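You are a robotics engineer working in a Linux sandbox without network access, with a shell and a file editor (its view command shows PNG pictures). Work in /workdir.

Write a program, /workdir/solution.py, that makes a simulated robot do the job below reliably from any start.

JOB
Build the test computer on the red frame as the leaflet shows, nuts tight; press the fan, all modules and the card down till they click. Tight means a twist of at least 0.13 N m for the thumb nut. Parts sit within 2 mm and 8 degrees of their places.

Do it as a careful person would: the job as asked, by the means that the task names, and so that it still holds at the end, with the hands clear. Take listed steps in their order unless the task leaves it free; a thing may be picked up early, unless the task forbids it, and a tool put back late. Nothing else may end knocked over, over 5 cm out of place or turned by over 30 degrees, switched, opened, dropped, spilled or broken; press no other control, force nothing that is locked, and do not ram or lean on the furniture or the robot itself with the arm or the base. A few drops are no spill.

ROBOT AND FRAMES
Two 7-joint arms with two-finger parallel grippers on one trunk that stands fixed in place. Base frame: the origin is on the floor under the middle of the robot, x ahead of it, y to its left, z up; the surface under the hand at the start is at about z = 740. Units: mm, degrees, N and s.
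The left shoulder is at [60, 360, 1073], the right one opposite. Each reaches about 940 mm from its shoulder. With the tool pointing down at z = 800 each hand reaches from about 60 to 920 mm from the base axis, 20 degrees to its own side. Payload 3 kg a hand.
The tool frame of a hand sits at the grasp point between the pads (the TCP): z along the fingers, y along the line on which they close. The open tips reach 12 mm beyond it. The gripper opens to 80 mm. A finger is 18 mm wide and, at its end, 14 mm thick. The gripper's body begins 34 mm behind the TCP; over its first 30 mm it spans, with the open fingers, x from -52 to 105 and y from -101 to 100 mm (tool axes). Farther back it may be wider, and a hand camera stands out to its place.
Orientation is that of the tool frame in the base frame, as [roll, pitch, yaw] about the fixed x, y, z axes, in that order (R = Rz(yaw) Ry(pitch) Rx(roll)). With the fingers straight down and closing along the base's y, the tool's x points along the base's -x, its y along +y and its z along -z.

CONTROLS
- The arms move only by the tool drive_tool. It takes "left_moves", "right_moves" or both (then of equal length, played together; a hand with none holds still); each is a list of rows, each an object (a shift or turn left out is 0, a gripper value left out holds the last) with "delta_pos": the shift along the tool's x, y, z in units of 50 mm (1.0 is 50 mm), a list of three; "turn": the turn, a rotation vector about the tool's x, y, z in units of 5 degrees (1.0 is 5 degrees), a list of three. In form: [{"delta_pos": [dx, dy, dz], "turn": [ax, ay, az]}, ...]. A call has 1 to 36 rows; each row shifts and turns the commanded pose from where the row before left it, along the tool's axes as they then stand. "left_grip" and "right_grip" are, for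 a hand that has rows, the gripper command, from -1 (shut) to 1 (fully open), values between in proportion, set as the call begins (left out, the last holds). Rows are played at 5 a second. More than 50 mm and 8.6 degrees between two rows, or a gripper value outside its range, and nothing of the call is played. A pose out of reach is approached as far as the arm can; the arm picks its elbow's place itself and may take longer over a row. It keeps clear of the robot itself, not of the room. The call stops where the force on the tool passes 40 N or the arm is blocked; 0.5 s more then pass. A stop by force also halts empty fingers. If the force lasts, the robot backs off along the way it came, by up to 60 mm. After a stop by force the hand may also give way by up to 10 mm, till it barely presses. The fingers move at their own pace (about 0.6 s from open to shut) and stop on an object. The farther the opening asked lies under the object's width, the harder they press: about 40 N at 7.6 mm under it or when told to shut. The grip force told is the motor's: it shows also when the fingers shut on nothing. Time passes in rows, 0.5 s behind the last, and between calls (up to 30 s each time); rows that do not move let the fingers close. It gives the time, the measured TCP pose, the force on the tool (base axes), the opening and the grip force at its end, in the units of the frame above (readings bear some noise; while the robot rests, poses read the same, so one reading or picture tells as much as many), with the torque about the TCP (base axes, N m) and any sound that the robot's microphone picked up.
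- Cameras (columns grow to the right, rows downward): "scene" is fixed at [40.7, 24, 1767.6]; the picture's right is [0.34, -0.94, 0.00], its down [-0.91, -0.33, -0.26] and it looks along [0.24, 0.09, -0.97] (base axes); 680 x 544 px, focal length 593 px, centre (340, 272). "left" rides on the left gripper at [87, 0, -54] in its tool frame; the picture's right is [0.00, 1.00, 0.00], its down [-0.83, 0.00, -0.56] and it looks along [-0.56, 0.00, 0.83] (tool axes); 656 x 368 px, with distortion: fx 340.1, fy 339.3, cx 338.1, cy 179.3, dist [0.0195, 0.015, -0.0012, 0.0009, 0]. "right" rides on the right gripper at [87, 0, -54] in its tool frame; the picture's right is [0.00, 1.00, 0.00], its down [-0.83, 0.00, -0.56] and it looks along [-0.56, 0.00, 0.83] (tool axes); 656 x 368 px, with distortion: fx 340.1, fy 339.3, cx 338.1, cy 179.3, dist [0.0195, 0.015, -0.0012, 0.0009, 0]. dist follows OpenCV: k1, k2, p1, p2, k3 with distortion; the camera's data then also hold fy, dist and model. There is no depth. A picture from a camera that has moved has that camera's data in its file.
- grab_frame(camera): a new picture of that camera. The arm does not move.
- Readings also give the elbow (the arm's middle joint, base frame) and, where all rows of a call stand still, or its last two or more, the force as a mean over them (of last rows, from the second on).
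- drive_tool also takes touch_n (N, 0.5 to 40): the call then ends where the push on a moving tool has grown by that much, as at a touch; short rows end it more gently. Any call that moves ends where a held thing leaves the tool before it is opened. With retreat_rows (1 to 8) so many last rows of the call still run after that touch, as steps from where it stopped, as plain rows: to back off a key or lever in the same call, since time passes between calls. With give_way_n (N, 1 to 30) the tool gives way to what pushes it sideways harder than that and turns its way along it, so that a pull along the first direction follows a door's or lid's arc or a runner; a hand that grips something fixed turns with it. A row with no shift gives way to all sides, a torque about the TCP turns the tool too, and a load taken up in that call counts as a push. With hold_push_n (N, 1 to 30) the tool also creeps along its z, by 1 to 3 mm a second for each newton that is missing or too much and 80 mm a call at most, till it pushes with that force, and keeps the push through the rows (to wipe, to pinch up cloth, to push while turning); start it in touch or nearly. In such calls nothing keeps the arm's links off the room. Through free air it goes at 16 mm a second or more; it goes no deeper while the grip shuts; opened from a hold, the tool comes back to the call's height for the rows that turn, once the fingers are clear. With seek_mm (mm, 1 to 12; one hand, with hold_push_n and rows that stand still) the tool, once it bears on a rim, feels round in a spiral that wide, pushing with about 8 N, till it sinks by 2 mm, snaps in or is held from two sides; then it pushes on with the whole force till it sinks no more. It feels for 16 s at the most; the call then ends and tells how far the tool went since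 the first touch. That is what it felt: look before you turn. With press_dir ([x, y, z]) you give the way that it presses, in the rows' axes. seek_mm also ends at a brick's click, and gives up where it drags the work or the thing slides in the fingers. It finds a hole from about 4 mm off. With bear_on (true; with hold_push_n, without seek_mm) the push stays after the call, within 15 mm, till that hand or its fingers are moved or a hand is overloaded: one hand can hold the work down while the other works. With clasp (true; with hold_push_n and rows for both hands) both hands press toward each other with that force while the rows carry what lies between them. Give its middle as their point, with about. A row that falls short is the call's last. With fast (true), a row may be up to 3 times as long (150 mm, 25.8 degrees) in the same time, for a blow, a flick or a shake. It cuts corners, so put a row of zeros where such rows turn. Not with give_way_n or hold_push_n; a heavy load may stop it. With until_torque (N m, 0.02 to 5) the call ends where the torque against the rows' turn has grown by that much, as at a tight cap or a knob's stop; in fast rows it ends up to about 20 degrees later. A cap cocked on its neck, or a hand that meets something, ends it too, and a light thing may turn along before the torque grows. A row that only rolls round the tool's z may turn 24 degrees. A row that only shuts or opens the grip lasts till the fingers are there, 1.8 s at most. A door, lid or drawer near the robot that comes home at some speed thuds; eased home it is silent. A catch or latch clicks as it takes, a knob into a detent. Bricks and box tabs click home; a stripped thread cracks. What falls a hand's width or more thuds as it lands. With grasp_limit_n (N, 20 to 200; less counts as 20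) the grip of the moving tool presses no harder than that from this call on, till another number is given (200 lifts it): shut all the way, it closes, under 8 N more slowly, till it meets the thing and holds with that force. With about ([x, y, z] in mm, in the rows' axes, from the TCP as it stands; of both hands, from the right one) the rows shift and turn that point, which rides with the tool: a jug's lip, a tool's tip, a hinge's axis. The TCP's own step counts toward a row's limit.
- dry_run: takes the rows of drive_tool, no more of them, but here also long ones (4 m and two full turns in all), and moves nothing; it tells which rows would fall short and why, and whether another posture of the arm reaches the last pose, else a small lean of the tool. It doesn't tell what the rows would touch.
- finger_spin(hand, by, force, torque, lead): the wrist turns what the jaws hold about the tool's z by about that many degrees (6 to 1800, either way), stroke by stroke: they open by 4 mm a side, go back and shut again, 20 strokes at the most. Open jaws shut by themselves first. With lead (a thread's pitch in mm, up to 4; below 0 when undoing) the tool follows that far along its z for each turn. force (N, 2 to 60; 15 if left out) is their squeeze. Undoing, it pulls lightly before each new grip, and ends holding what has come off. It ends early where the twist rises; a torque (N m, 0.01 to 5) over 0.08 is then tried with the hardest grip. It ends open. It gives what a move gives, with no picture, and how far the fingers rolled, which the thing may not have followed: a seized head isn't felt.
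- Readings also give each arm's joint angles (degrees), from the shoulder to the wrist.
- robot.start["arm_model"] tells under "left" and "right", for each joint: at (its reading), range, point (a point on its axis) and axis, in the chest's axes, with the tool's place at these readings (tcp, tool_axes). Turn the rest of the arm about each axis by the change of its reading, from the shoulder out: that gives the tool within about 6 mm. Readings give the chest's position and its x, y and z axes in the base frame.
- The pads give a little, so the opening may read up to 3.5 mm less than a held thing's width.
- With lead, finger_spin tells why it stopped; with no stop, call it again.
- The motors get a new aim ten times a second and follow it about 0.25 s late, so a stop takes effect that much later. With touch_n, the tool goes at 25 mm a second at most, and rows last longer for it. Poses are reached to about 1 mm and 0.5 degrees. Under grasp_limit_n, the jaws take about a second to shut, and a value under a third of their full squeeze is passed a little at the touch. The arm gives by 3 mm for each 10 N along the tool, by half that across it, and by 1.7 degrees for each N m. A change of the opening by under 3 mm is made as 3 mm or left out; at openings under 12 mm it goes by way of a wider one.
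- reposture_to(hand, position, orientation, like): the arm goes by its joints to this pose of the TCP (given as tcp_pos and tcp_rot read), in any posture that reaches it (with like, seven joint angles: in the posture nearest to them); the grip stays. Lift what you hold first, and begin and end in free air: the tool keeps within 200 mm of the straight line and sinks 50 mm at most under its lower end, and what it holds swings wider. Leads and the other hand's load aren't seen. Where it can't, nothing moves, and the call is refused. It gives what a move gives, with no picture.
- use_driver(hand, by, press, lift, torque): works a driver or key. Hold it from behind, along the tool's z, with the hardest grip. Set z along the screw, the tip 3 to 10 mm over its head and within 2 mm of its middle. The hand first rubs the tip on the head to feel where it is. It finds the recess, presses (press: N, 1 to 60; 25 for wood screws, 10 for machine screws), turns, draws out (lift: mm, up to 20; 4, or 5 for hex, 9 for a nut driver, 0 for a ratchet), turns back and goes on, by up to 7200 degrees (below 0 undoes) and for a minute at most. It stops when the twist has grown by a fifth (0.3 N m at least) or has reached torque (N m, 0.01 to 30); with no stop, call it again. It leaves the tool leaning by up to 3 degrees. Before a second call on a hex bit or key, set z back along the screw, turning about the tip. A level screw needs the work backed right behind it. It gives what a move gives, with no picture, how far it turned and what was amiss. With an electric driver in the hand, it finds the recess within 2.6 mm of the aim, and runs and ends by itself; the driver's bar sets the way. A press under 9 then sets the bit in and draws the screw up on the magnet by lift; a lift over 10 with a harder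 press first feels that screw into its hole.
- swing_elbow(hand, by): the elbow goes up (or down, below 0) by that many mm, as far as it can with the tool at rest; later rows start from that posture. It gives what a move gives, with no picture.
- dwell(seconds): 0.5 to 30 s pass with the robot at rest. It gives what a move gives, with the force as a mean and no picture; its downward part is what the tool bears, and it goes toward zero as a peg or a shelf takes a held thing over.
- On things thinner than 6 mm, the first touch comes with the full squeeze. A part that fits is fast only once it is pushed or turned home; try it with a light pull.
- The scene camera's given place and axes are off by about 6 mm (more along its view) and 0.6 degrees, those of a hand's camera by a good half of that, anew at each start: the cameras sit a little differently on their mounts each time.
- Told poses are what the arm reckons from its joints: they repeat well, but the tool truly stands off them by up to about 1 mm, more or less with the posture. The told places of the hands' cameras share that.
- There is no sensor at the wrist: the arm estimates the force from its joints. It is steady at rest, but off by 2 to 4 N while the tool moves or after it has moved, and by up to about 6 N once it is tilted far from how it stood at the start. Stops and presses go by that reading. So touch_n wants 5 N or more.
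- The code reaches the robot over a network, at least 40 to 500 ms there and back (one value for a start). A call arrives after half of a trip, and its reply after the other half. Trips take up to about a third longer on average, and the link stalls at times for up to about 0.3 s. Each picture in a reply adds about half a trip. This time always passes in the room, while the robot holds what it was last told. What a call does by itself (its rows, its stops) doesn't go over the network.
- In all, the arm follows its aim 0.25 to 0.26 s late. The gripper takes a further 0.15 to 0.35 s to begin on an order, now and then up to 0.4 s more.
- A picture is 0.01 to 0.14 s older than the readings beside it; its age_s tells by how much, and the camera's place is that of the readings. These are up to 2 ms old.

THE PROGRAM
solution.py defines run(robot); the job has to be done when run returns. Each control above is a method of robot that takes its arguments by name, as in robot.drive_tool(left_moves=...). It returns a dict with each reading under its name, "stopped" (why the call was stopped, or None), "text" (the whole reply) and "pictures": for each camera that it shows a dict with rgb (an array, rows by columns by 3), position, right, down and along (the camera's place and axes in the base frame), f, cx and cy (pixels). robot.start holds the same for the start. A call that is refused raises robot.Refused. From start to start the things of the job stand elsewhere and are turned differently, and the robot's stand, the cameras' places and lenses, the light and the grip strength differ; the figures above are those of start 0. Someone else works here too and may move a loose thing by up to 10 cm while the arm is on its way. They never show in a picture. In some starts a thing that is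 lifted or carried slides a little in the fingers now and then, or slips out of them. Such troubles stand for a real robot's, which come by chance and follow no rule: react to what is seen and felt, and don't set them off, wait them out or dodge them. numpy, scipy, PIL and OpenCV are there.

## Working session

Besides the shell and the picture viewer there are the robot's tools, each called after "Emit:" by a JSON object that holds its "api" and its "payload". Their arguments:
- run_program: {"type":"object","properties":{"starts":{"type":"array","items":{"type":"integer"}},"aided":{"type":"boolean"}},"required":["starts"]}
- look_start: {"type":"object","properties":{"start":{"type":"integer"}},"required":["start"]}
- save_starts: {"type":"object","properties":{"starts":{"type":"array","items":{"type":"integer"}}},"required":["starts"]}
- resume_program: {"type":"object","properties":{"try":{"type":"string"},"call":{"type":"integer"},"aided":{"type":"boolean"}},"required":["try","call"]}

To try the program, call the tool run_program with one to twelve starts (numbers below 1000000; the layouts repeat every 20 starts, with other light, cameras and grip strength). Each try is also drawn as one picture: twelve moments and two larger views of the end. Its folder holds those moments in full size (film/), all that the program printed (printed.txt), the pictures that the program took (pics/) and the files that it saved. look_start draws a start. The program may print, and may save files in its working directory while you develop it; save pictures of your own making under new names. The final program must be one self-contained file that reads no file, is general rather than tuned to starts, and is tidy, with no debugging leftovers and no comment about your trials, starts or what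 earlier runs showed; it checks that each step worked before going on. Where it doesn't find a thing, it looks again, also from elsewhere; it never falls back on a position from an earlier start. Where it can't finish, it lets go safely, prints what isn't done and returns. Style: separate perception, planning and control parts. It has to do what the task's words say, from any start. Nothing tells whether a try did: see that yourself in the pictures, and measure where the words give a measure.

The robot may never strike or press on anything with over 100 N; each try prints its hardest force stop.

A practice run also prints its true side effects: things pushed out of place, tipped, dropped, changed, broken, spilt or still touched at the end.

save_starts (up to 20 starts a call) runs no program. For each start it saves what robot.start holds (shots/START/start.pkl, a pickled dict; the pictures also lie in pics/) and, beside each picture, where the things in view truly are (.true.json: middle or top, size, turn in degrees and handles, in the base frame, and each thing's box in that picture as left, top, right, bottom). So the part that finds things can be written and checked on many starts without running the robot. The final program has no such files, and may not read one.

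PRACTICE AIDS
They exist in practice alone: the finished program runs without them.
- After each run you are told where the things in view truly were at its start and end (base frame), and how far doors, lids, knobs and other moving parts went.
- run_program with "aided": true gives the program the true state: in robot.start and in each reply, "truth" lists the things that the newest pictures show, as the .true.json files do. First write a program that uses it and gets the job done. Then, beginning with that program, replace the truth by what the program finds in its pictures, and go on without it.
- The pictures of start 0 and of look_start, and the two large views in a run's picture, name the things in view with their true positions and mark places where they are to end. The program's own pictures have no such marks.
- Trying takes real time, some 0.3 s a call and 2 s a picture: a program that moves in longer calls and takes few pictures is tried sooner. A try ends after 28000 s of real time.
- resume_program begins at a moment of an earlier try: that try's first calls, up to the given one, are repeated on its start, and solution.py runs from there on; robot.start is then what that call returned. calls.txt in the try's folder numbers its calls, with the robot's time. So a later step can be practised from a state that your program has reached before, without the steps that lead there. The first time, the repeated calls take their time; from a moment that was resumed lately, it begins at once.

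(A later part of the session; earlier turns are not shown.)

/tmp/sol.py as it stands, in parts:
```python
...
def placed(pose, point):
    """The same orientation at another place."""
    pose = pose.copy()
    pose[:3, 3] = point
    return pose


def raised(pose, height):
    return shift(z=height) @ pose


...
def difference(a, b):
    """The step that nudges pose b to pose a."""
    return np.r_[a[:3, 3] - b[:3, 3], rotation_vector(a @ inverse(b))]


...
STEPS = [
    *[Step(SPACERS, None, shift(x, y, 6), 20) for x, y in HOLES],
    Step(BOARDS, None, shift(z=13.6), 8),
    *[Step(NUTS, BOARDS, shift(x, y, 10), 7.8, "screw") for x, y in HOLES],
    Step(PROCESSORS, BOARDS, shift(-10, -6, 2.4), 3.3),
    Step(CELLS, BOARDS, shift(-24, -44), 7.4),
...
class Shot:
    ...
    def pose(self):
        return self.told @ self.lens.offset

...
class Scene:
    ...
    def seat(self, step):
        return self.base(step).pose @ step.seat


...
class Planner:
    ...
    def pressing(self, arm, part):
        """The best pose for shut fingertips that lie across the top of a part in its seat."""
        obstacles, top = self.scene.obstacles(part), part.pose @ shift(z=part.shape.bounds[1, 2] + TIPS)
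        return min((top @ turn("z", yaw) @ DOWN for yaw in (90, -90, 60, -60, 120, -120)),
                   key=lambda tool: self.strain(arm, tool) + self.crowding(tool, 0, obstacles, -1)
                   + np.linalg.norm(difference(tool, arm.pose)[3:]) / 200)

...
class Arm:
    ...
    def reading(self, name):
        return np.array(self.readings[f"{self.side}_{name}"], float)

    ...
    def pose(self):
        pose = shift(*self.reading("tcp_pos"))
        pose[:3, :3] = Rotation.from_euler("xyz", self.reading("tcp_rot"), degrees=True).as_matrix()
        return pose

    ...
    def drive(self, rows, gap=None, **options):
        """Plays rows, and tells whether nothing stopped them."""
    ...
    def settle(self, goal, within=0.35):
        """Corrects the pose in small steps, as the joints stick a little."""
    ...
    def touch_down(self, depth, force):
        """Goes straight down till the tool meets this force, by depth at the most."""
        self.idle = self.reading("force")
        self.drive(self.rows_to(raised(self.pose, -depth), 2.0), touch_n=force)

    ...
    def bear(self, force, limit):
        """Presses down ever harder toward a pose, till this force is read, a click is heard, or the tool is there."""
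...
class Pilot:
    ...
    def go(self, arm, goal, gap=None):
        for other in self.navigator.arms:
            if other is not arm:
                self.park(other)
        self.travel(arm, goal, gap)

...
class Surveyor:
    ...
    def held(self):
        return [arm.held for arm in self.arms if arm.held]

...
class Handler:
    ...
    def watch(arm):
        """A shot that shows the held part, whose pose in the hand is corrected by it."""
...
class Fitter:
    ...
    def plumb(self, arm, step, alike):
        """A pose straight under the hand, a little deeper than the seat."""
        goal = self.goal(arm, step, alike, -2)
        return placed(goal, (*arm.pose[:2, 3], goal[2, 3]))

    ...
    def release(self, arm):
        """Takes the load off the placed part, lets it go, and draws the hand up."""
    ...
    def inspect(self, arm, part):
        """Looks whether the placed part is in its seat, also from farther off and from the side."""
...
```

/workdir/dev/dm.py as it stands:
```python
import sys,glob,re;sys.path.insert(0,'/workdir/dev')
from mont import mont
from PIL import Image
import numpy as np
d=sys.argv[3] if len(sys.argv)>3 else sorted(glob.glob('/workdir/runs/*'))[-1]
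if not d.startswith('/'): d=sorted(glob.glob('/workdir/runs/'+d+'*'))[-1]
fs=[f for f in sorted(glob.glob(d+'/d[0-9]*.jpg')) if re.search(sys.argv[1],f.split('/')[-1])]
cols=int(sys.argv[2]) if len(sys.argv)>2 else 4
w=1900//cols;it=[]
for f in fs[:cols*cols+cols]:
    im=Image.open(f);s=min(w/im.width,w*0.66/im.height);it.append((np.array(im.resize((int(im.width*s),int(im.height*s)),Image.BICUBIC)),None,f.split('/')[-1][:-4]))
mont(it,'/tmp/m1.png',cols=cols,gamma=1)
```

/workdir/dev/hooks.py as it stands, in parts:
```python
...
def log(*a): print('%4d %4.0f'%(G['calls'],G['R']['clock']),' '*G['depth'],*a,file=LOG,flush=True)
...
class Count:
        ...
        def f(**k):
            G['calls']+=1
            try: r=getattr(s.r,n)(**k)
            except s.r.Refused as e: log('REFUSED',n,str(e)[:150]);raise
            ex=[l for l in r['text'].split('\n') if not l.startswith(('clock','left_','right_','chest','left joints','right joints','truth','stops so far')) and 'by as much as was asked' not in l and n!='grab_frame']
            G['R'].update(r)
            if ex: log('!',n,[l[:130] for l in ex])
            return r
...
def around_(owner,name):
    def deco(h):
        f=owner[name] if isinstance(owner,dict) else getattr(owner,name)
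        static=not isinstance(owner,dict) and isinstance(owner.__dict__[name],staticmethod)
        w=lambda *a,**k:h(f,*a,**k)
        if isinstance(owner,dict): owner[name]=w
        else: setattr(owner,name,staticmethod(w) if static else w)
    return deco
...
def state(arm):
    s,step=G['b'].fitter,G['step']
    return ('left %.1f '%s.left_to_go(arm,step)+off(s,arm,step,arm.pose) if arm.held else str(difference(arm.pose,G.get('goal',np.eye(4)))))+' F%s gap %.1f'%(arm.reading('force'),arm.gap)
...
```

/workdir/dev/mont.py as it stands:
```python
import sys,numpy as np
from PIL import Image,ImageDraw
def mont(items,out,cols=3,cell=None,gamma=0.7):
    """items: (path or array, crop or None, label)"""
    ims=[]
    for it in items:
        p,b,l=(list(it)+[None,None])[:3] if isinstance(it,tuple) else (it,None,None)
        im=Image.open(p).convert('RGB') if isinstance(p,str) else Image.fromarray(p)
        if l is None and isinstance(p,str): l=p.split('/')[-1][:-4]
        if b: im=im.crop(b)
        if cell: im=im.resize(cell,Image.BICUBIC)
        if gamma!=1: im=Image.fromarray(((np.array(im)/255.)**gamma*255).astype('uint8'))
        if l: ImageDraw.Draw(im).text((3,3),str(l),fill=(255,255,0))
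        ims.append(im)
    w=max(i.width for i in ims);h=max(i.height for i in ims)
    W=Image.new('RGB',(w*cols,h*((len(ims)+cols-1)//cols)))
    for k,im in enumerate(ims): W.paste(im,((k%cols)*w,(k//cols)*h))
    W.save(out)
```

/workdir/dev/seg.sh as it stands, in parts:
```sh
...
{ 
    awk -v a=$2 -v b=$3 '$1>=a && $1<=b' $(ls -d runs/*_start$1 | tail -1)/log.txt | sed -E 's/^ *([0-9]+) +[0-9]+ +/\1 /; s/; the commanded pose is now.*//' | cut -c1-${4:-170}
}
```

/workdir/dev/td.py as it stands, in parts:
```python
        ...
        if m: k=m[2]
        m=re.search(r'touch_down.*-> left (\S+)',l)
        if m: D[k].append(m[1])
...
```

```bash
cd /workdir; for s in 201 202 203 204 207; do echo "## $s"; awk '/=== step 16/{p=1} /=== step 17/{p=0} p' runs/036_start$s/log.txt | sed -E 's/^ *([0-9]+) +[0-9]+ +/\1 /; s/; the commanded pose is now.*//' | grep -E "touch_down|bear|snap|sits|TROUBLE|take|closed" | cut -c1-160; done
```

```text
## 201
707 take card [ 364.9 -194.2  745.9] t79 right cost 12.1 lean 10 open 33  handover
721 closed gap 18.7 [ 0.1 -0.6 -0.5] F [-0.5  1.3  0.3]
741 closed gap 0.8 [ 0.5  0.2 -0.5] F [-1.4  2.8  0.9]
752 touch_down 1 left 9.8 (-0.2 0.5|0.2 0.1 0.19)  -> left 5.0 (0.2 -0.1|0.3 0.1 0.19) F[-0.5  1.2  1.2] gap 0.8
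756 ! drive_tool ['heard: snap']
756 bear 4 left 0.1 (0.4 -0.5|0.1 -0.3 -0.11) F[-0.8  2.  12. ] gap 0.8
762 sits True 0.73 [-0.  -0.2  0.8] t0.5 
## 202
720 take card [ 274.5 -263.3  750.2] t70 right cost 24.4 lean 17 open 33 rest 
730 closed gap 0.0 [ 8.1 -1.3 23.8] F [-0.3 -2.   1.3]
730 TROUBLE Lost the card was missed by the fingers
736 take card [ 274.7 -263.5  747.8] t73 right cost 27.9 lean 20 open 33 rest 
744 closed gap 18.6 [-0.4  0.   0.1] F [-1.  -0.4  2.8]
745 TROUBLE Lost the card is no longer in the hand
751 take card [ 273.8 -268.9  747.1] t73 right cost 28.5 lean 20 open 33 rest 
759 closed gap 18.6 [-0.2  0.1  0.2] F [ 1.5 -1.5  2.5]
760 TROUBLE Lost the card is no longer in the hand
766 take card [ 255.5 -266.6  746.2] t80 right cost 24.9 lean 28 open 33 rest 
769 take card [ 255.4 -266.5  746.3] t79 right cost 24.6 lean 30 open 29 rest 
777 closed gap 14.5 [ 0.4 -0.2 -0.2] F [0.3 0.5 0.4]
784 touch_down 1 left -34.2 (-94.3 -206.9|-126.2 3.0 -125.61)  -> left -41.2 (-94.7 -207.2|-126.2 3.0 -125.61) F[-0.8  0.8  1.5] gap 14.5
786 take card [ 335.3 -100.9  754.8] t90 right cost 11.4 lean 7 open 33  handover
794 closed gap 18.6 [-0.6 -0.1  0.5] F [-0.1  0.4  1. ]
806 closed gap 0.7 [-0.   0.2 -0.2] F [-1.3 -1.1  2.8]
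818 touch_down 1 left 9.8 (-0.2 -0.2|0.0 0.2 0.37)  -> left 4.5 (0.4 -0.6|0.2 -0.0 -0.03) F[ 0.3 -0.4  1. ] gap 0.7
824 ! drive_tool ['heard: snap']
824 bear 6 left 0.2 (0.2 -1.3|-0.3 0.2 -0.13) F[-0.7 -2.7 15.8] gap 0.7
830 sits True 0.57 [ 0.1 -0.4  1.1] t0.7 
## 203
678 take card [ 235.4 -159.1  747.9] t93 right cost 12.2 lean 18 open 33  handover
686 closed gap 18.6 [ 0.  -0.4  0.1] F [-0.1 -0.8 -2.2]
702 closed gap 0.6 [ 0.   0.4 -0.4] F [-0.8 -1.8  0.4]
714 touch_down 1 left 9.9 (0.3 -0.0|-0.1 -0.1 -0.27)  -> left 5.3 (0.2 -0.6|0.1 0.1 -0.26) F[-1.8  1.   1. ] gap 0.6
717 ! drive_tool ['heard: snap']
717 bear 3 left 1.5 (0.4 -0.4|0.2 -0.1 -0.07) F[-2.5  1.5 13.7] gap 0.6
723 sits True 0.57 [ 0.1 -0.3  1.4] t0.1 
## 204
647 take card [ 373.7 -152.   748.6] t75 right cost 12.1 lean 14 open 33  handover
657 closed gap 18.6 [ 0.6 -0.1 -0.3] F [-0.5  0.6  0.9]
671 closed gap 0.7 [-0.  -0.1 -0.1] F [ 0.9 -1.1  2.2]
686 touch_down 1 left 9.7 (0.1 -0.6|-0.1 -0.3 -0.08)  -> left 4.8 (0.3 -0.9|0.2 -0.2 0.21) F[-0.5 -1.7  2.8] gap 0.7
689 bear 3 left 4.2 (0.4 -1.6|0.2 -0.0 0.01) F[-2.2 -1.6 19.3] gap 0.7
697 sits True 0.71 [0.1 1.7 1.4] t3.3 
700 touch_down 1 [ 0.5 -0.2  8.   0.   0.1 -0.1]  -> [ 1.6 -1.2  2.8 -0.5 -0.4 -0.2] F[-0.5 -1.3  4.3] gap 0.0
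707 bear 7 [ 0.3 -1.  -1.4 -0.1 -0.3  0.2] F[-0.1 -6.8 32.5] gap 0.0
708 ! drive_tool ['heard: snap', 'stopped in row 2 (left hand): the force on the tool passed its limit at 45 N (the readings are from after the stop); the comma
711 sits True 0.75 [ 0.3 -0.2  0.9] t1.1 
## 207
795 take card [268.  -23.7 752.5] t91 right cost 11.5 lean 8 open 33  handover
803 closed gap 18.8 [ 0.2  0.  -0.1] F [ 1.1 -0.1 -2.1]
817 closed gap 0.8 [0.4 0.1 0.2] F [ 0.6  0.1 -0.1]
830 touch_down 1 left 9.8 (-0.3 0.1|-0.3 0.1 0.06)  -> left 6.0 (0.4 -0.3|-0.1 0.2 0.26) F[-0.6 -0.7  0.3] gap 0.8
837 bear 7 left 3.0 (0.5 -2.2|-0.3 -0.4 -0.24) F[-1.  -9.8 24. ] gap 0.8
846 sits True 0.76 [-0.5 -0.6  1.7] t2.3 
849 touch_down 1 [-0.7 -0.1  8.1  0.1 -0.  -0.4]  -> [ 0.2 -1.   3.   0.1 -0.  -0.4] F[-0.2 -0.3  2.7] gap 0.0
855 bear 6 [ 0.8 -1.1  2.2 -0.1 -0.2 -0.1] F[ 0.2 -5.1 33.1] gap 0.0
861 ! drive_tool ['heard: snap']
861 bear 5 [-0.1 -1.2 -0.5 -0.3 -0.2  0. ] F[-0.3 -1.6 32. ] gap 0.0
866 sits True 0.70 [-1.8  0.8  1.2] t3.6 
```

```bash
cd /workdir; sed -n 18,65p src/25_parts.py; python3 dev/dm.py 'd08(14|29|33|35|42|44)_(s|r|h)' 3 036_start206
```

```text
            cylinder(0, 0, 2.0, (-10.02, 5.02), "hole"))
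BOARD = Shape(
    box(85, 85, (-1.6, 0), "blue"),
    at_corners(78, lambda x, y: cylinder(x, y, 4.7, (-0.1, 0.02), "ring") + cylinder(x, y, 2.3, (-0.1, 0.04), "hole")),
    box(68, around(64, 3.8), (0, 7.3), "gold"), box(68, around(44, 3.8), (0, 7.3), "gold"),
    box((-85, -63), (6, 32), (0, 26), "metal"), box((-85, -63), (-20, 4), (0, 22), "metal"),
    box((-85, -63), (-41, -23), (0, 28), "metal"),
    box(around(-10, 17), around(-6, 17), (0, 2.4), "white"),
    box((-31, -29), around(-6, 21.2), (0, 5.7), "black"), box((9, 11), around(-6, 21.2), (0, 5.7), "black"),
    [piece for x in ((-29, -22), (2, 9)) for y in ((-27.2, -25.2), (13.2, 15.2))
     for piece in box(x, y, (0, 5.7), "black", False)],
    cylinder(-42, -6, 1.6, (0, 16.5), "gold"), cylinder(22, -6, 1.6, (0, 16.5), "gold"),
    [piece for y in range(-18, 23, 10)
     for piece in cylinder(42, y, 3, (0, 7.2), "black", False) + cylinder(42, y, 2.9, (7.2, 7.4), "metal")],
    box((54, 74), (-8, 12), (0, 0.8), "black"), box((-50, -42), (22, 30), (0, 0.8), "black"),
    box((-55, -45), (-57, -47), (0, 0.8), "black"), box((4, 12), (-52, -44), (0, 0.8), "black"),
    socket(-24, -44, 12.3, 3.8, (0, 7.4), "black"), socket(52, -42, 26, 6.1, (0, 10), "metal"),
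    socket(-15, -72, 28, 3.4, (0, 7), "black"))
PROCESSOR = Shape(box(18.9, 18.9, (0, 1.6), "green"), box(15.7, 15.7, (1.6, 4.7), "metal"))
SINK = Shape(
    box(25, 25, (0, 24), "metal"), box(39, 7, (0, 2.7), "metal"),
    cylinder(-32, 0, 2.3, (-0.02, 2.72), "hole"), cylinder(32, 0, 2.3, (-0.02, 2.72), "hole"),
    at_corners(20, lambda x, y: cylinder(x, y, 1.6, (24, 31), "metal", False)))
FAN = Shape(box(25, 25, (0, 15), "black"), cylinder(0, 0, 7.5, (14, 15.02), "white"),
            at_corners(20, lambda x, y: cylinder(x, y, 1.9, (-0.02, 15.02), "hole")))
CELL = Shape([(np.array([[-10, -1.6, 0], [10, 1.6, 20]], float), 1, MATERIAL_NAMES.index("steel"), True)])
MEMORY = Shape(box(63, 2.8, (8, 31.5), "green"), box(66.5, 0.7, (0, 31), "green"), box(66.52, 0.72, (-0.02, 6), "gold"))
DRIVE = Shape(box(3.5, 50, (0, 70), "dark"), box(3.52, 42.5, (22.5, 49), "white"))
POWER = Shape(box(26, 0.8, (17.5, 40), "gold"), box(26, 5, (8, 17.5), "white"), box(23, 3.5, (0, 8), "white"),
              [piece for x in (-16, 0, 16) for piece in box(around(x, 5), 5.4, (22, 34.5), "black")])
CARD = Shape(box(42, 0.9, (7, 52), "red"), box(25, 0.9, (0, 7), "gold"),
             box((-42, -22), 7, (32, 48), "metal"), box(7.8, 2, (20, 35.6), "black"))

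# The work mat with what is fixed on it, in the axes of the frame as that stands on it at first.
MAT = Shape(box((-322, 378), (-190, 120), (-18, -10), "grey"), box(1500, 1500, (-80, -18), "hole", False))
HOLDERS = Shape(
    socket(208, 35, 6.3, 70, (-10, 5), "grey"), socket(254, 35, 6.3, 70, (-10, 5), "grey"),
    socket(310, 40, 6.8, 53.3, (-10, 5), "grey"), socket(353, -10, 4.7, 13.2, (-10, 0.7), "grey"),
    socket(253, -87, 45.3, 4.1, (-10, 6), "grey"), socket(266, -153, 29.2, 8.2, (-10, 5.4), "grey"),
    [piece for x in (-180, -280) for piece in box(around(x, 3), (-38, 82), (-10, -3), "grey", False)],
    box(around(-282, 12), around(-135, 12), (-10, -3), "grey", False), cylinder(367, 110, 6, (-10, -7), "metal", False))
TABLE = np.array([(-520, -238), (438, 220)])  # the part of the table where things may lie
FRAME_TOP = 758.0  # the frame on the mat on the table

# The room behind the mat in which the leaflet leans, and that round an arm's column and shoulder.
LEAFLET = Shape(box((-310, 400), (0, 400), (-20, 340), "hole", False))
LEAFLET_POSE = shift(0, 152, -18) @ turn("x", -36.4)
COLUMN = Shape(*[cylinder(0, 0, radius, z, "white") for radius, z in ((104, (-350, -225)), (88, (-225, -75)), (130, 75))])
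```

View /tmp/m1.png

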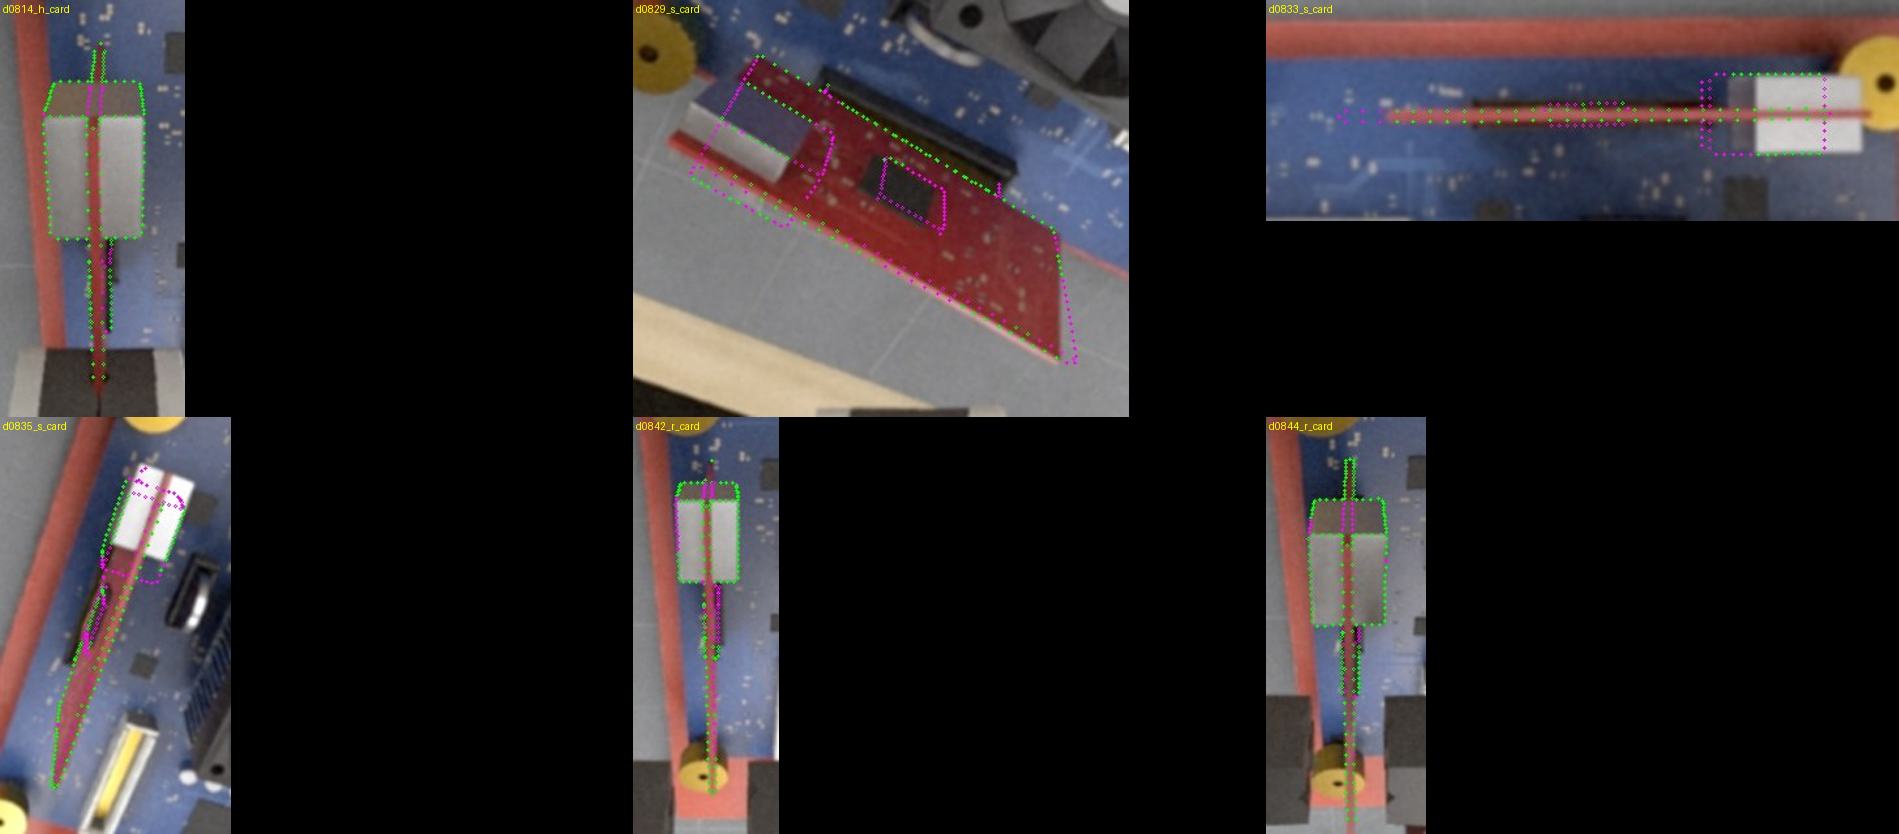

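```bash
cd /workdir; for s in 201 203 207; do echo "## $s"; awk '/=== step 13/{p=1} /=== step 15/{p=0} p' runs/036_start$s/log.txt | sed -E 's/^ *([0-9]+) +[0-9]+ +/\1 /; s/ .the readings are from.*//; s/stopped in row (.).*limit at/r\1/' | grep -E "touch_down|bear|snap|sits|TROUBLE|take|drive_tool" | sed -E 's/touch_down.*->/td/; s/ gap.*//' | cut -c1-110; done
```

```text
## 201
491 take module [ 611.7 -230.1  764. ] t0 right cost 2.1 lean 0 open 18  
510 td left 3.6 (0.6 0.2|0.1 -0.0 -0.07) F[-0.1  1.6  2.1]
514 bear 4 left 2.3 (1.1 -0.2|-0.3 0.2 0.03) F[-3.6 -3.8 19.2]
523 sits True 0.73 [0.7 1.2 0.9] t1.5 
526 td [ 0.9 -0.8  1.7  0.3 -0.3  0.4] F[-0.8  0.5  1.6]
534 bear 8 [ 0.2 -0.4  1.2  0.1 -0.1 -0.1] F[-3.4 -5.8 33.6]
535 ! drive_tool ['r2 49 N
542 bear 7 [ 0.7 -0.2  1.3 -0.2 -0.1 -0. ] F[ 1.9 -3.9 32.3]
543 ! drive_tool ['r2 50 N
550 bear 7 [ 2.5 -0.4  1.1  0.2 -0.3 -0.1] F[ 3.1 -4.7 32.3]
551 ! drive_tool ['r2 52 N
557 bear 6 [ 4.2 -0.3  1.1 -0.1 -0.4 -0.1] F[ 3.7 -3.6 33. ]
558 ! drive_tool ['r2 52 N
561 TROUBLE Trouble the memory module does not get fast
563 sits True 0.70 [-0.3  0.7  0.2] t3.7 
567 td [ 2.   0.1  1.1  0.3 -0.5  0. ] F[-0.3 -0.4 13.1]
574 bear 7 [ 0.5  0.2  1.   0.1 -0.2  0. ] F[ 1.3 -1.1 33.3]
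575 ! drive_tool ['r2 47 N
582 bear 7 [ 2.4 -0.3  0.7  0.1 -0.3  0. ] F[ 3.9 -4.8 32.4]
583 ! drive_tool ['r2 49 N
590 bear 7 [ 4.1 -0.7  0.6  0.1 -0.2  0.1] F[ 4.9 -6.5 33.6]
591 ! drive_tool ['r2 53 N
598 bear 7 [ 5.7 -0.5  0.5  0.1 -0.4  0.1] F[ 5.1 -6.6 33.1]
599 ! drive_tool ['r2 58 N
602 TROUBLE Trouble the memory module does not get fast
604 sits True 0.68 [-0.4  0.3  0.1] t3.8 
607 td [ 1.8  0.4  0.6  0.4 -0.2  0.1] F[ 0.4 -1.5  9.3]
613 bear 6 [ 0.8  0.5  0.6 -0.1 -0.1 -0. ] F[ 3.2 -0.8 32.1]
614 ! drive_tool ['heard: snap', 'r2 44 N
617 sits True 0.65 [-0.4  0.1 -0.7] t5.9 
617 take module [ 611.3 -276.   764.5] t0 right cost 3.7 lean 0 open 18  
637 td left 4.3 (0.7 0.1|-0.1 -0.1 0.26) F[0.  1.1 1.7]
641 bear 4 left 4.1 (1.4 0.2|0.1 0.0 -0.24) F[-2.3 -1.4 19.2]
650 sits True 0.85 [0.2 0.5 0.1] t0.9 
654 td [ 1.5 -0.5  1.1  0.3 -0.3  0.2] F[-0.9  0.1 11.7]
660 bear 6 [ 0.6 -0.8 -1.4  0.2 -0.1 -0.1] F[-0.7 -6.  32.7]
661 ! drive_tool ['r2 45 N
668 bear 7 [ 0.8  1.2 -1.9  0.2  0.1 -0.1] F[-1.   3.3 33. ]
669 ! drive_tool ['heard: snap', 'r2 41 N
673 sits True 0.62 [ 0.1  0.2 -0.2] t0.4 
## 203
525 take module [460.8 -80.  763.9] t0 right cost 2.0 lean 0 open 18  
544 td left 3.9 (0.3 1.3|0.4 -0.1 -0.10) F[-0.8 -1.7  0.2]
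548 bear 4 left 4.1 (0.6 1.0|0.1 -0.4 0.10) F[-2.9 -3.6 19.2]
557 sits True 0.79 [ 0.3  0.9 -0. ] t1.0 
560 td [ 0.4  0.5  0.7  0.2  0.1 -0.2] F[-2.  -4.8 10.3]
567 bear 7 [ 0.4 -0.1 -1.1  0.2 -0.1 -0.1] F[-3.1 -5.8 33.7]
568 ! drive_tool ['r2 51 N
576 bear 8 [ 0.2  0.4 -1.1  0.3 -0.   0. ] F[ 1.7 -2.5 32.6]
577 ! drive_tool ['r2 50 N
585 bear 8 [ 0.7  0.3 -1.2  0.2  0.2  0. ] F[ 3.1 -0.6 32.7]
586 ! drive_tool ['r2 54 N
591 bear 5 [ 3.2  0.3 -1.4  0.3 -0.2  0. ] F[ 3.1 -3.9 32.8]
592 ! drive_tool ['r2 46 N
595 TROUBLE Trouble the memory module does not get fast
597 sits True 0.75 [ 0.2  0.  -2.2] t1.7 
600 td [ 1.2  0.6 -1.4  0.3 -0.5 -0. ] F[-2.6 -3.8  7.2]
607 ! drive_tool ['heard: snap']
607 bear 7 [ 0.2  1.3 -3.4  0.  -0.4  0.1] F[ 1.6  6.4 29.7]
613 sits True 0.80 [ 0.2 -0.1 -0.5] t2.1 
613 take module [ 460.7 -126.3  763.6] t0 right cost 3.5 lean 0 open 18  
646 td left 5.2 (0.5 1.3|0.2 -0.3 0.23) F[-1.8 -1.1 -1.4]
651 ! drive_tool ['heard: snap']
651 bear 5 left 0.7 (0.3 0.0|-0.0 -0.1 0.23) F[-2.1  0.3 15.2]
657 sits True 0.57 [ 0.  -0.  -0.5] t0.1 
## 207
568 take module [ 461.5 -130.3  763.7] t0 right cost 1.8 lean 0 open 18  
585 td left 4.4 (0.3 0.4|0.3 -0.2 -0.06) F[ 0.4  0.5 -1.4]
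590 bear 5 left 2.0 (0.6 0.1|-0.0 -0.2 -0.26) F[-0.7 -5.  19.4]
599 sits True 0.74 [0.2 0.4 0.5] t1.7 
602 td [ 1.2 -0.3  1.5  0.4  0.2 -0. ] F[-0.7 -0.1 -0.8]
609 bear 7 [ 0.5 -0.2  1.3  0.1 -0.   0.2] F[-0.2 -7.8 33.7]
610 ! drive_tool ['r2 51 N
617 bear 7 [ 0.3 -0.1  0.9  0.1 -0.2 -0. ] F[ 2.8 -5.3 32.9]
618 ! drive_tool ['r2 49 N
626 bear 8 [-0.2  0.4  0.9  0.2  0.   0.2] F[ 2.  -3.  33.4]
627 ! drive_tool ['heard: snap', 'r2 49 N
630 sits True 0.77 [-0.   0.1 -0.5] t2.9 
630 take module [ 461.4 -176.4  764.1] t0 right cost 3.2 lean 0 open 18  
649 td left 4.4 (0.7 0.8|0.0 -0.0 0.05) F[-0.9 -0.2 -2.6]
655 bear 6 left 3.6 (1.1 0.6|-0.3 0.1 -0.05) F[-1.8 -2.6 19.2]
665 sits True 0.66 [ 0.1  1.  -0.2] t1.9 
669 td [ 0.3  0.1  1.2  0.2 -0.4  0.4] F[-0.8 -0.6 -1.5]
677 bear 8 [ 0.4 -0.5 -0.6  0.2  0.1  0.1] F[-2.7 -7.  33.7]
678 ! drive_tool ['r2 48 N
685 bear 7 [ 0.5  0.  -0.4  0.  -0.   0. ] F[ 0.  -7.3 33.3]
686 ! drive_tool ['r2 46 N
692 bear 6 [ 0.8  0.6 -0.5  0.3 -0.1  0.1] F[-0.1 -1.5 32.7]
693 ! drive_tool ['r2 52 N
700 bear 7 [ 0.3  1.  -0.4 -0.1 -0.3  0. ] F[ 4.1  1.7 32.7]
701 ! drive_tool ['r2 51 N
704 TROUBLE Trouble the memory module does not get fast
706 sits True 0.63 [-1.   0.6 -1.8] t4.6 
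709 td [ 1.4 -0.1 -0.5  0.5 -0.4 -0.1] F[-0.5 -1.5  6.2]
716 bear 7 [ 0.5 -0.  -0.8  0.1  0.1 -0. ] F[ 2.  -3.8 33.7]
717 ! drive_tool ['r2 47 N
725 bear 8 [ 0.7 -0.  -0.7  0.   0.3 -0.4] F[ 2.9 -4.7 32.5]
726 ! drive_tool ['r2 54 N
734 bear 8 [ 0.   0.5 -1.1  0.3 -0.1 -0. ] F[ 0.9 -2.7 33.3]
735 ! drive_tool ['r2 51 N
743 bear 8 [ 0.   0.6 -1.2 -0.2  0.1 -0.1] F[ 2.6 -2.3 34. ]
744 ! drive_tool ['r2 43 N
747 TROUBLE Trouble the memory module does not get fast
749 sits True 0.62 [-1.1 -0.  -2.2] t4.7 
752 td [ 1.9 -0.1 -0.7  0.3 -0.3  0.3] F[-0.3 -2.3  3.6]
758 bear 6 [ 0.5  0.1 -1.1 -0.1  0.1 -0.2] F[ 1.2 -5.4 33.3]
759 ! drive_tool ['r2 50 N
766 ! drive_tool ['heard: snap']
766 bear 7 [-0.7  1.1 -2.8 -0.2 -0.1  0.1] F[-1.6 -1.9 30.3]
772 sits True 0.64 [-0.9  0.4  0.1] t4.5 
```

```bash
cd /workdir; for r in runs/03[2-6]_*; do awk '/=== step (12|13|14|16|17)/{s=$5} /=== step 15/{s=0} s&&/bear.*left/{printf "%s:%s/%s ", s, $4, $6; } s&&/snap/{printf "SNAP "} s&&/force on the tool passed/{printf "T "}' $r/log.txt; echo; done | grep . | cut -c1-250
```

```text
SNAP 13:6/3.2 T T T T T T T T T T T T T T T T T T T T T T T T 
SNAP 13:8/2.2 T SNAP 14:7/3.7 SNAP SNAP 16:5/0.7 SNAP 17:3/0.5 
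13:3/3.4 T T SNAP 14:4/3.1 T T T T SNAP 16:5/3.3 16:4/3.9 16:2/1.5 SNAP SNAP 17:3/0.4 
SNAP 13:7/1.1 T SNAP T 16:8/2.0 SNAP SNAP 17:3/1.0 
SNAP T T T T T 16:3/4.1 SNAP SNAP 
SNAP 13:8/1.9 T T SNAP 16:5/2.6 SNAP SNAP 17:3/-0.3 
SNAP 13:4/2.4 T T T T SNAP 14:5/2.6 T SNAP T 16:4/2.9 
SNAP 13:4/2.3 T T T T T T T T SNAP T 14:4/4.1 T SNAP T SNAP 16:4/0.1 SNAP 17:5/-0.1 
SNAP 13:7/1.9 SNAP T 14:6/3.5 T T T SNAP SNAP 16:6/0.2 SNAP 17:5/-0.0 
SNAP 13:4/4.1 T T T T SNAP SNAP 14:5/0.7 SNAP 16:3/1.5 SNAP 17:3/-0.1 
SNAP 13:5/2.6 SNAP 14:7/2.0 SNAP T 16:3/4.2 SNAP T SNAP 17:3/0.4 
SNAP 13:5/4.2 T T T T T SNAP 14:5/2.4 T T T T T T T T T T T SNAP T 16:4/5.4 16:5/5.5 16:3/5.2 16:3/5.2 16:5/5.3 16:4/5.3 
SNAP 13:5/2.0 T T SNAP T 14:6/3.6 T T T T T T T T T SNAP 16:7/3.0 T SNAP SNAP 17:3/-0.6 
```

```bash
cd /workdir; cat > dev/x_press.py <<'E'
def dither(arm,across,amp):
    d=across@arm.pose[:3,:3]*amp/2/50
    rows=[{"delta_pos":(s*d).tolist()} for s in (1,1,0,-1,-1,-1,-1,0,1,1,0,0)]
    return arm.drive(rows)
@around_(Arm,'lean')
def _(f,arm,plumb,down):
    r=f(arm,plumb,down)
    if G.get('fine'): log('  l %.1f'%down,difference(arm.pose,plumb)[:3],arm.reading('force'))
    return r
def ramp(arm,limit,across):
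    G['fine']=True
    for force in (20,25,30,34,37):
        arm.bear(force,limit)
        if arm.clicked: break
        dither(arm,across,1.3);log('dither',force,difference(arm.pose,limit)[:3],arm.reading('force'))
        if arm.clicked or arm.pose[2,3]<limit[2,3]: break
    G['fine']=False
def use_grip(step):
    i=STEPS.index(step)
    return i==16 or i in (13,14) and (i+int(abs(G['b'].scene.mat.pose[1,3])//50))%2==0
@around_(Fitter,'enter')
def _(f,s,arm,step,alike):
    r=f(s,arm,step,alike)
    if r and use_grip(step):
        log('GRIP',arm.held.pose[:3,3]);ramp(arm,raised(s.plumb(arm,step,alike),-3),s.scene.seat(step)[:3,1])
        log('GRIP done',arm.clicked,state(arm));s.handler.watch(arm);log('after watch',state(arm))
    return r
def press(s,arm,part):
    s.release(arm);s.pilot.go(arm,raised(s.planner.pressing(arm,part),35),0);s.inspect(arm,part)
    goal=s.planner.pressing(arm,part);s.pilot.go(arm,raised(goal,10),0);arm.settle(raised(goal,8),0.7);arm.touch_down(14,14)
    log('TIPS');ramp(arm,placed(goal,(*arm.pose[:2,3],goal[2,3]-8)),part.pose[:3,1]);log('TIPS done',arm.clicked)
    return True
Fitter.press=press
E
dev/mk SCREW=0 SKIP=5,6,7,8,9,10,11,12,15,17 DUMP=0 EXTRA=dev/x_press.py
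```

```text
(no output)
```

Emit:
{"api": "run_program", "payload": {"starts": [201,203,206,207], "aided": true}}

```text
start 201: the program ran to its end; ended at 635 s after 384 calls; force stops 1, the hardest at 40 N; side effects: none; picture: runs/037_start201/film.png
truly, at the start (base frame, mm): nylon spacer middle [394.0, 246.0, 754.0], turned -163.0 degrees; nylon spacer middle [372.0, 93.0, 746.0], turned -54.0 degrees; nylon spacer middle [449.0, -282.0, 754.0], turned 64.0 degrees; nylon spacer middle [459.0, 179.0, 754.0], turned -111.0 degrees; blue main board middle [661.0, 294.0, 768.0], turned 105.0 degrees; processor middle [441.0, 260.0, 757.0], turned -85.0 degrees; alloy heat sink middle [375.0, 175.0, 762.0], turned 49.0 degrees; test drive middle [616.0, -332.0, 783.0], turned -90.0 degrees; clock cell middle [566.0, -375.0, 758.0], turned 0.0 degrees; thumb nut middle [711.0, 6.0, 747.0], turned -82.0 degrees; thumb nut middle [414.0, -390.0, 755.0], turned 141.0 degrees; thumb nut middle [410.0, -348.0, 755.0], turned 36.0 degrees; thumb nut middle [370.0, -7.0, 749.0], turned 85.0 degrees; cooler fan middle [471.0, -366.0, 755.0], turned -86.0 degrees; green memory module middle [611.0, -230.0, 764.0], turned 0.0 degrees; green memory module middle [611.0, -276.0, 764.0], turned 0.0 degrees
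truly, at the end (base frame, mm): nylon spacer middle [499.0, -100.0, 764.0], turned -175.0 degrees; nylon spacer middle [499.0, 56.0, 764.0], turned -45.0 degrees; nylon spacer middle [655.0, -100.0, 764.0], turned 67.0 degrees; blue main board middle [577.0, -22.0, 785.0], turned -90.0 degrees; processor middle [441.0, 260.0, 757.0], turned -85.0 degrees; test drive middle [616.0, -332.0, 783.0], turned -90.0 degrees; clock cell middle [566.0, -375.0, 758.0], turned 0.0 degrees; thumb nut middle [711.0, 6.0, 747.0], turned -82.0 degrees; thumb nut middle [414.0, -390.0, 755.0], turned 141.0 degrees; thumb nut middle [410.0, -348.0, 755.0], turned 36.0 degrees; cooler fan middle [471.0, -366.0, 755.0], turned -86.0 degrees; green memory module middle [621.0, -22.0, 789.0], turned -90.0 degrees; green memory module middle [641.0, -22.0, 790.0], turned -90.0 degrees; power module middle [423.0, -288.0, 768.0], turned -90.0 degrees; network card middle [505.0, -7.0, 799.0], turned -90.0 degrees; yellow duster middle [585.0, -614.0, 762.0], its own corners [[638.0, -558.0, 741.0], [683.0, -644.0, 743.0], [553.0, -582.0, 792.0], [533.0, -539.0, 741.0]], 20% lying open

start 203: the program ran to its end; ended at 574 s after 304 calls; force stops 0; side effects: none; picture: runs/037_start203/film.png
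truly, at the start (base frame, mm): nylon spacer middle [220.0, 68.0, 746.0], turned 138.0 degrees; nylon spacer middle [221.0, 123.0, 746.0], turned 34.0 degrees; nylon spacer middle [306.0, -51.0, 754.0], turned -63.0 degrees; nylon spacer middle [300.0, 284.0, 754.0], turned -137.0 degrees; blue main board middle [410.0, 450.0, 766.0], turned 31.0 degrees; processor middle [291.0, 410.0, 757.0], turned -85.0 degrees; alloy heat sink middle [231.0, 320.0, 763.0], turned -177.0 degrees; test drive middle [466.0, -182.0, 783.0], turned -90.0 degrees; clock cell middle [416.0, -225.0, 758.0], turned 0.0 degrees; thumb nut middle [335.0, 280.0, 755.0], turned 51.0 degrees; thumb nut middle [221.0, -253.0, 747.0], turned 47.0 degrees; thumb nut middle [293.0, 215.0, 755.0], turned 44.0 degrees; cooler fan middle [342.0, -230.0, 755.0], turned -105.0 degrees; green memory module middle [461.0, -80.0, 764.0], turned 0.0 degrees; green memory module middle [461.0, -126.0, 764.0], turned 0.0 degrees; power module middle [273.0, -138.0, 768.0], turned -90.0 degrees
truly, at the end (base frame, mm): nylon spacer middle [504.0, 205.0, 764.0], turned 139.0 degrees; nylon spacer middle [348.0, 206.0, 764.0], turned 22.0 degrees; blue main board middle [426.0, 128.0, 785.0], turned -90.0 degrees; processor middle [291.0, 410.0, 757.0], turned -85.0 degrees; alloy heat sink middle [230.0, 320.0, 763.0], turned -177.0 degrees; test drive middle [466.0, -182.0, 783.0], turned -90.0 degrees; clock cell middle [416.0, -225.0, 758.0], turned 0.0 degrees; thumb nut middle [335.0, 280.0, 755.0], turned 51.0 degrees; thumb nut middle [221.0, -253.0, 747.0], turned 47.0 degrees; thumb nut middle [293.0, 215.0, 755.0], turned 44.0 degrees; thumb nut middle [426.0, -262.0, 747.0], turned 70.0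 degrees; cooler fan middle [342.0, -230.0, 755.0], turned -105.0 degrees; green memory module middle [490.0, 128.0, 789.0], turned -90.0 degrees; green memory module middle [470.0, 128.0, 791.0], turned -90.0 degrees; power module middle [273.0, -138.0, 768.0], turned -90.0 degrees; network card middle [354.0, 143.0, 799.0], turned -90.0 degrees

start 206: the program ran to its end; ended at 584 s after 372 calls; force stops 0; side effects: none; picture: runs/037_start206/film.png
truly, at the start (base frame, mm): nylon spacer middle [422.0, 153.0, 754.0], turned 45.0 degrees; nylon spacer middle [450.0, 383.0, 746.0], turned -5.0 degrees; nylon spacer middle [322.0, 216.0, 746.0], turned -70.0 degrees; nylon spacer middle [401.0, -111.0, 754.0], turned 40.0 degrees; blue main board middle [549.0, 252.0, 770.0], turned -90.0 degrees; processor middle [391.0, 310.0, 757.0], turned -85.0 degrees; alloy heat sink middle [355.0, 85.0, 763.0], turned 25.0 degrees; test drive middle [566.0, -282.0, 783.0], turned -90.0 degrees; clock cell middle [516.0, -325.0, 758.0], turned 0.0 degrees; thumb nut middle [322.0, -294.0, 749.0], turned -103.0 degrees; thumb nut middle [323.0, -48.0, 747.0], turned -51.0 degrees; thumb nut middle [381.0, 168.0, 755.0], turned 143.0 degrees; thumb nut middle [352.0, -135.0, 755.0], turned -147.0 degrees; cooler fan middle [637.0, -345.0, 757.0], turned -5.0 degrees; green memory module middle [561.0, -180.0, 764.0], turned 0.0 degrees; green memory module middle [561.0, -226.0, 764.0], turned 0.0 degrees
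truly, at the end (base frame, mm): nylon spacer middle [448.0, 106.0, 764.0], turned -19.0 degrees; blue main board middle [526.0, 28.0, 785.0], turned -90.0 degrees; processor middle [391.0, 310.0, 757.0], turned -85.0 degrees; alloy heat sink middle [355.0, 85.0, 763.0], turned 25.0 degrees; test drive middle [566.0, -282.0, 783.0], turned -90.0 degrees; clock cell middle [516.0, -325.0, 758.0], turned 0.0 degrees; thumb nut middle [322.0, -294.0, 749.0], turned -103.0 degrees; thumb nut middle [323.0, -48.0, 747.0], turned -51.0 degrees; thumb nut middle [381.0, 168.0, 755.0], turned 143.0 degrees; thumb nut middle [352.0, -135.0, 755.0], turned -147.0 degrees; cooler fan middle [637.0, -346.0, 757.0], turned -5.0 degrees; green memory module middle [570.0, 28.0, 791.0], turned -90.0 degrees; green memory module middle [590.0, 28.0, 790.0], turned -90.0 degrees; power module middle [373.0, -238.0, 768.0], turned -90.0 degrees; network card middle [454.0, 43.0, 799.0], turned -90.0 degrees; yellow duster middle [535.0, -564.0, 762.0], its own corners [[588.0, -509.0, 741.0], [633.0, -594.0, 743.0], [503.0, -532.0, 792.0], [483.0, -489.0, 741.0]], 20% lying open

start 207: the program ran to its end; ended at 631 s after 389 calls; force stops 3, the hardest at 43 N; side effects: none; picture: runs/037_start207/film.png
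truly, at the start (base frame, mm): nylon spacer middle [340.0, -105.0, 754.0], turned 21.0 degrees; nylon spacer middle [261.0, -132.0, 754.0], turned 140.0 degrees; nylon spacer middle [222.0, -123.0, 746.0], turned 2.0 degrees; nylon spacer middle [268.0, 163.0, 754.0], turned -91.0 degrees; blue main board middle [425.0, 366.0, 769.0], turned -93.0 degrees; processor middle [291.0, 360.0, 757.0], turned -85.0 degrees; alloy heat sink middle [283.0, 245.0, 763.0], turned 2.0 degrees; test drive middle [466.0, -232.0, 783.0], turned -90.0 degrees; clock cell middle [416.0, -275.0, 758.0], turned 0.0 degrees; thumb nut middle [566.0, -20.0, 749.0], turned 102.0 degrees; thumb nut middle [224.0, 32.0, 747.0], turned -38.0 degrees; thumb nut middle [248.0, -257.0, 755.0], turned -95.0 degrees; thumb nut middle [561.0, -313.0, 747.0], turned 158.0 degrees; cooler fan middle [321.0, -266.0, 755.0], turned -86.0 degrees; green memory module middle [461.0, -130.0, 764.0], turned 0.0 degrees; green memory module middle [461.0, -176.0, 764.0], turned 0.0 degrees
truly, at the end (base frame, mm): nylon spacer middle [348.0, 157.0, 764.0], turned 131.0 degrees; nylon spacer middle [347.0, 1.0, 764.0], turned 14.0 degrees; nylon spacer middle [504.0, 157.0, 764.0], turned -80.0 degrees; blue main board middle [426.0, 79.0, 785.0], turned -90.0 degrees; processor middle [291.0, 360.0, 757.0], turned -85.0 degrees; alloy heat sink middle [283.0, 245.0, 763.0], turned 2.0 degrees; test drive middle [466.0, -232.0, 783.0], turned -90.0 degrees; clock cell middle [416.0, -275.0, 758.0], turned 0.0 degrees; thumb nut middle [566.0, -20.0, 749.0], turned 102.0 degrees; thumb nut middle [224.0, 32.0, 747.0], turned -38.0 degrees; thumb nut middle [248.0, -257.0, 755.0], turned -95.0 degrees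; thumb nut middle [561.0, -313.0, 747.0], turned 158.0 degrees; cooler fan middle [321.0, -266.0, 755.0], turned -86.0 degrees; green memory module middle [470.0, 79.0, 789.0], turned -90.0 degrees; green memory module middle [490.0, 79.0, 789.0], turned -90.0 degrees; power module middle [273.0, -188.0, 768.0], turned -90.0 degrees
```

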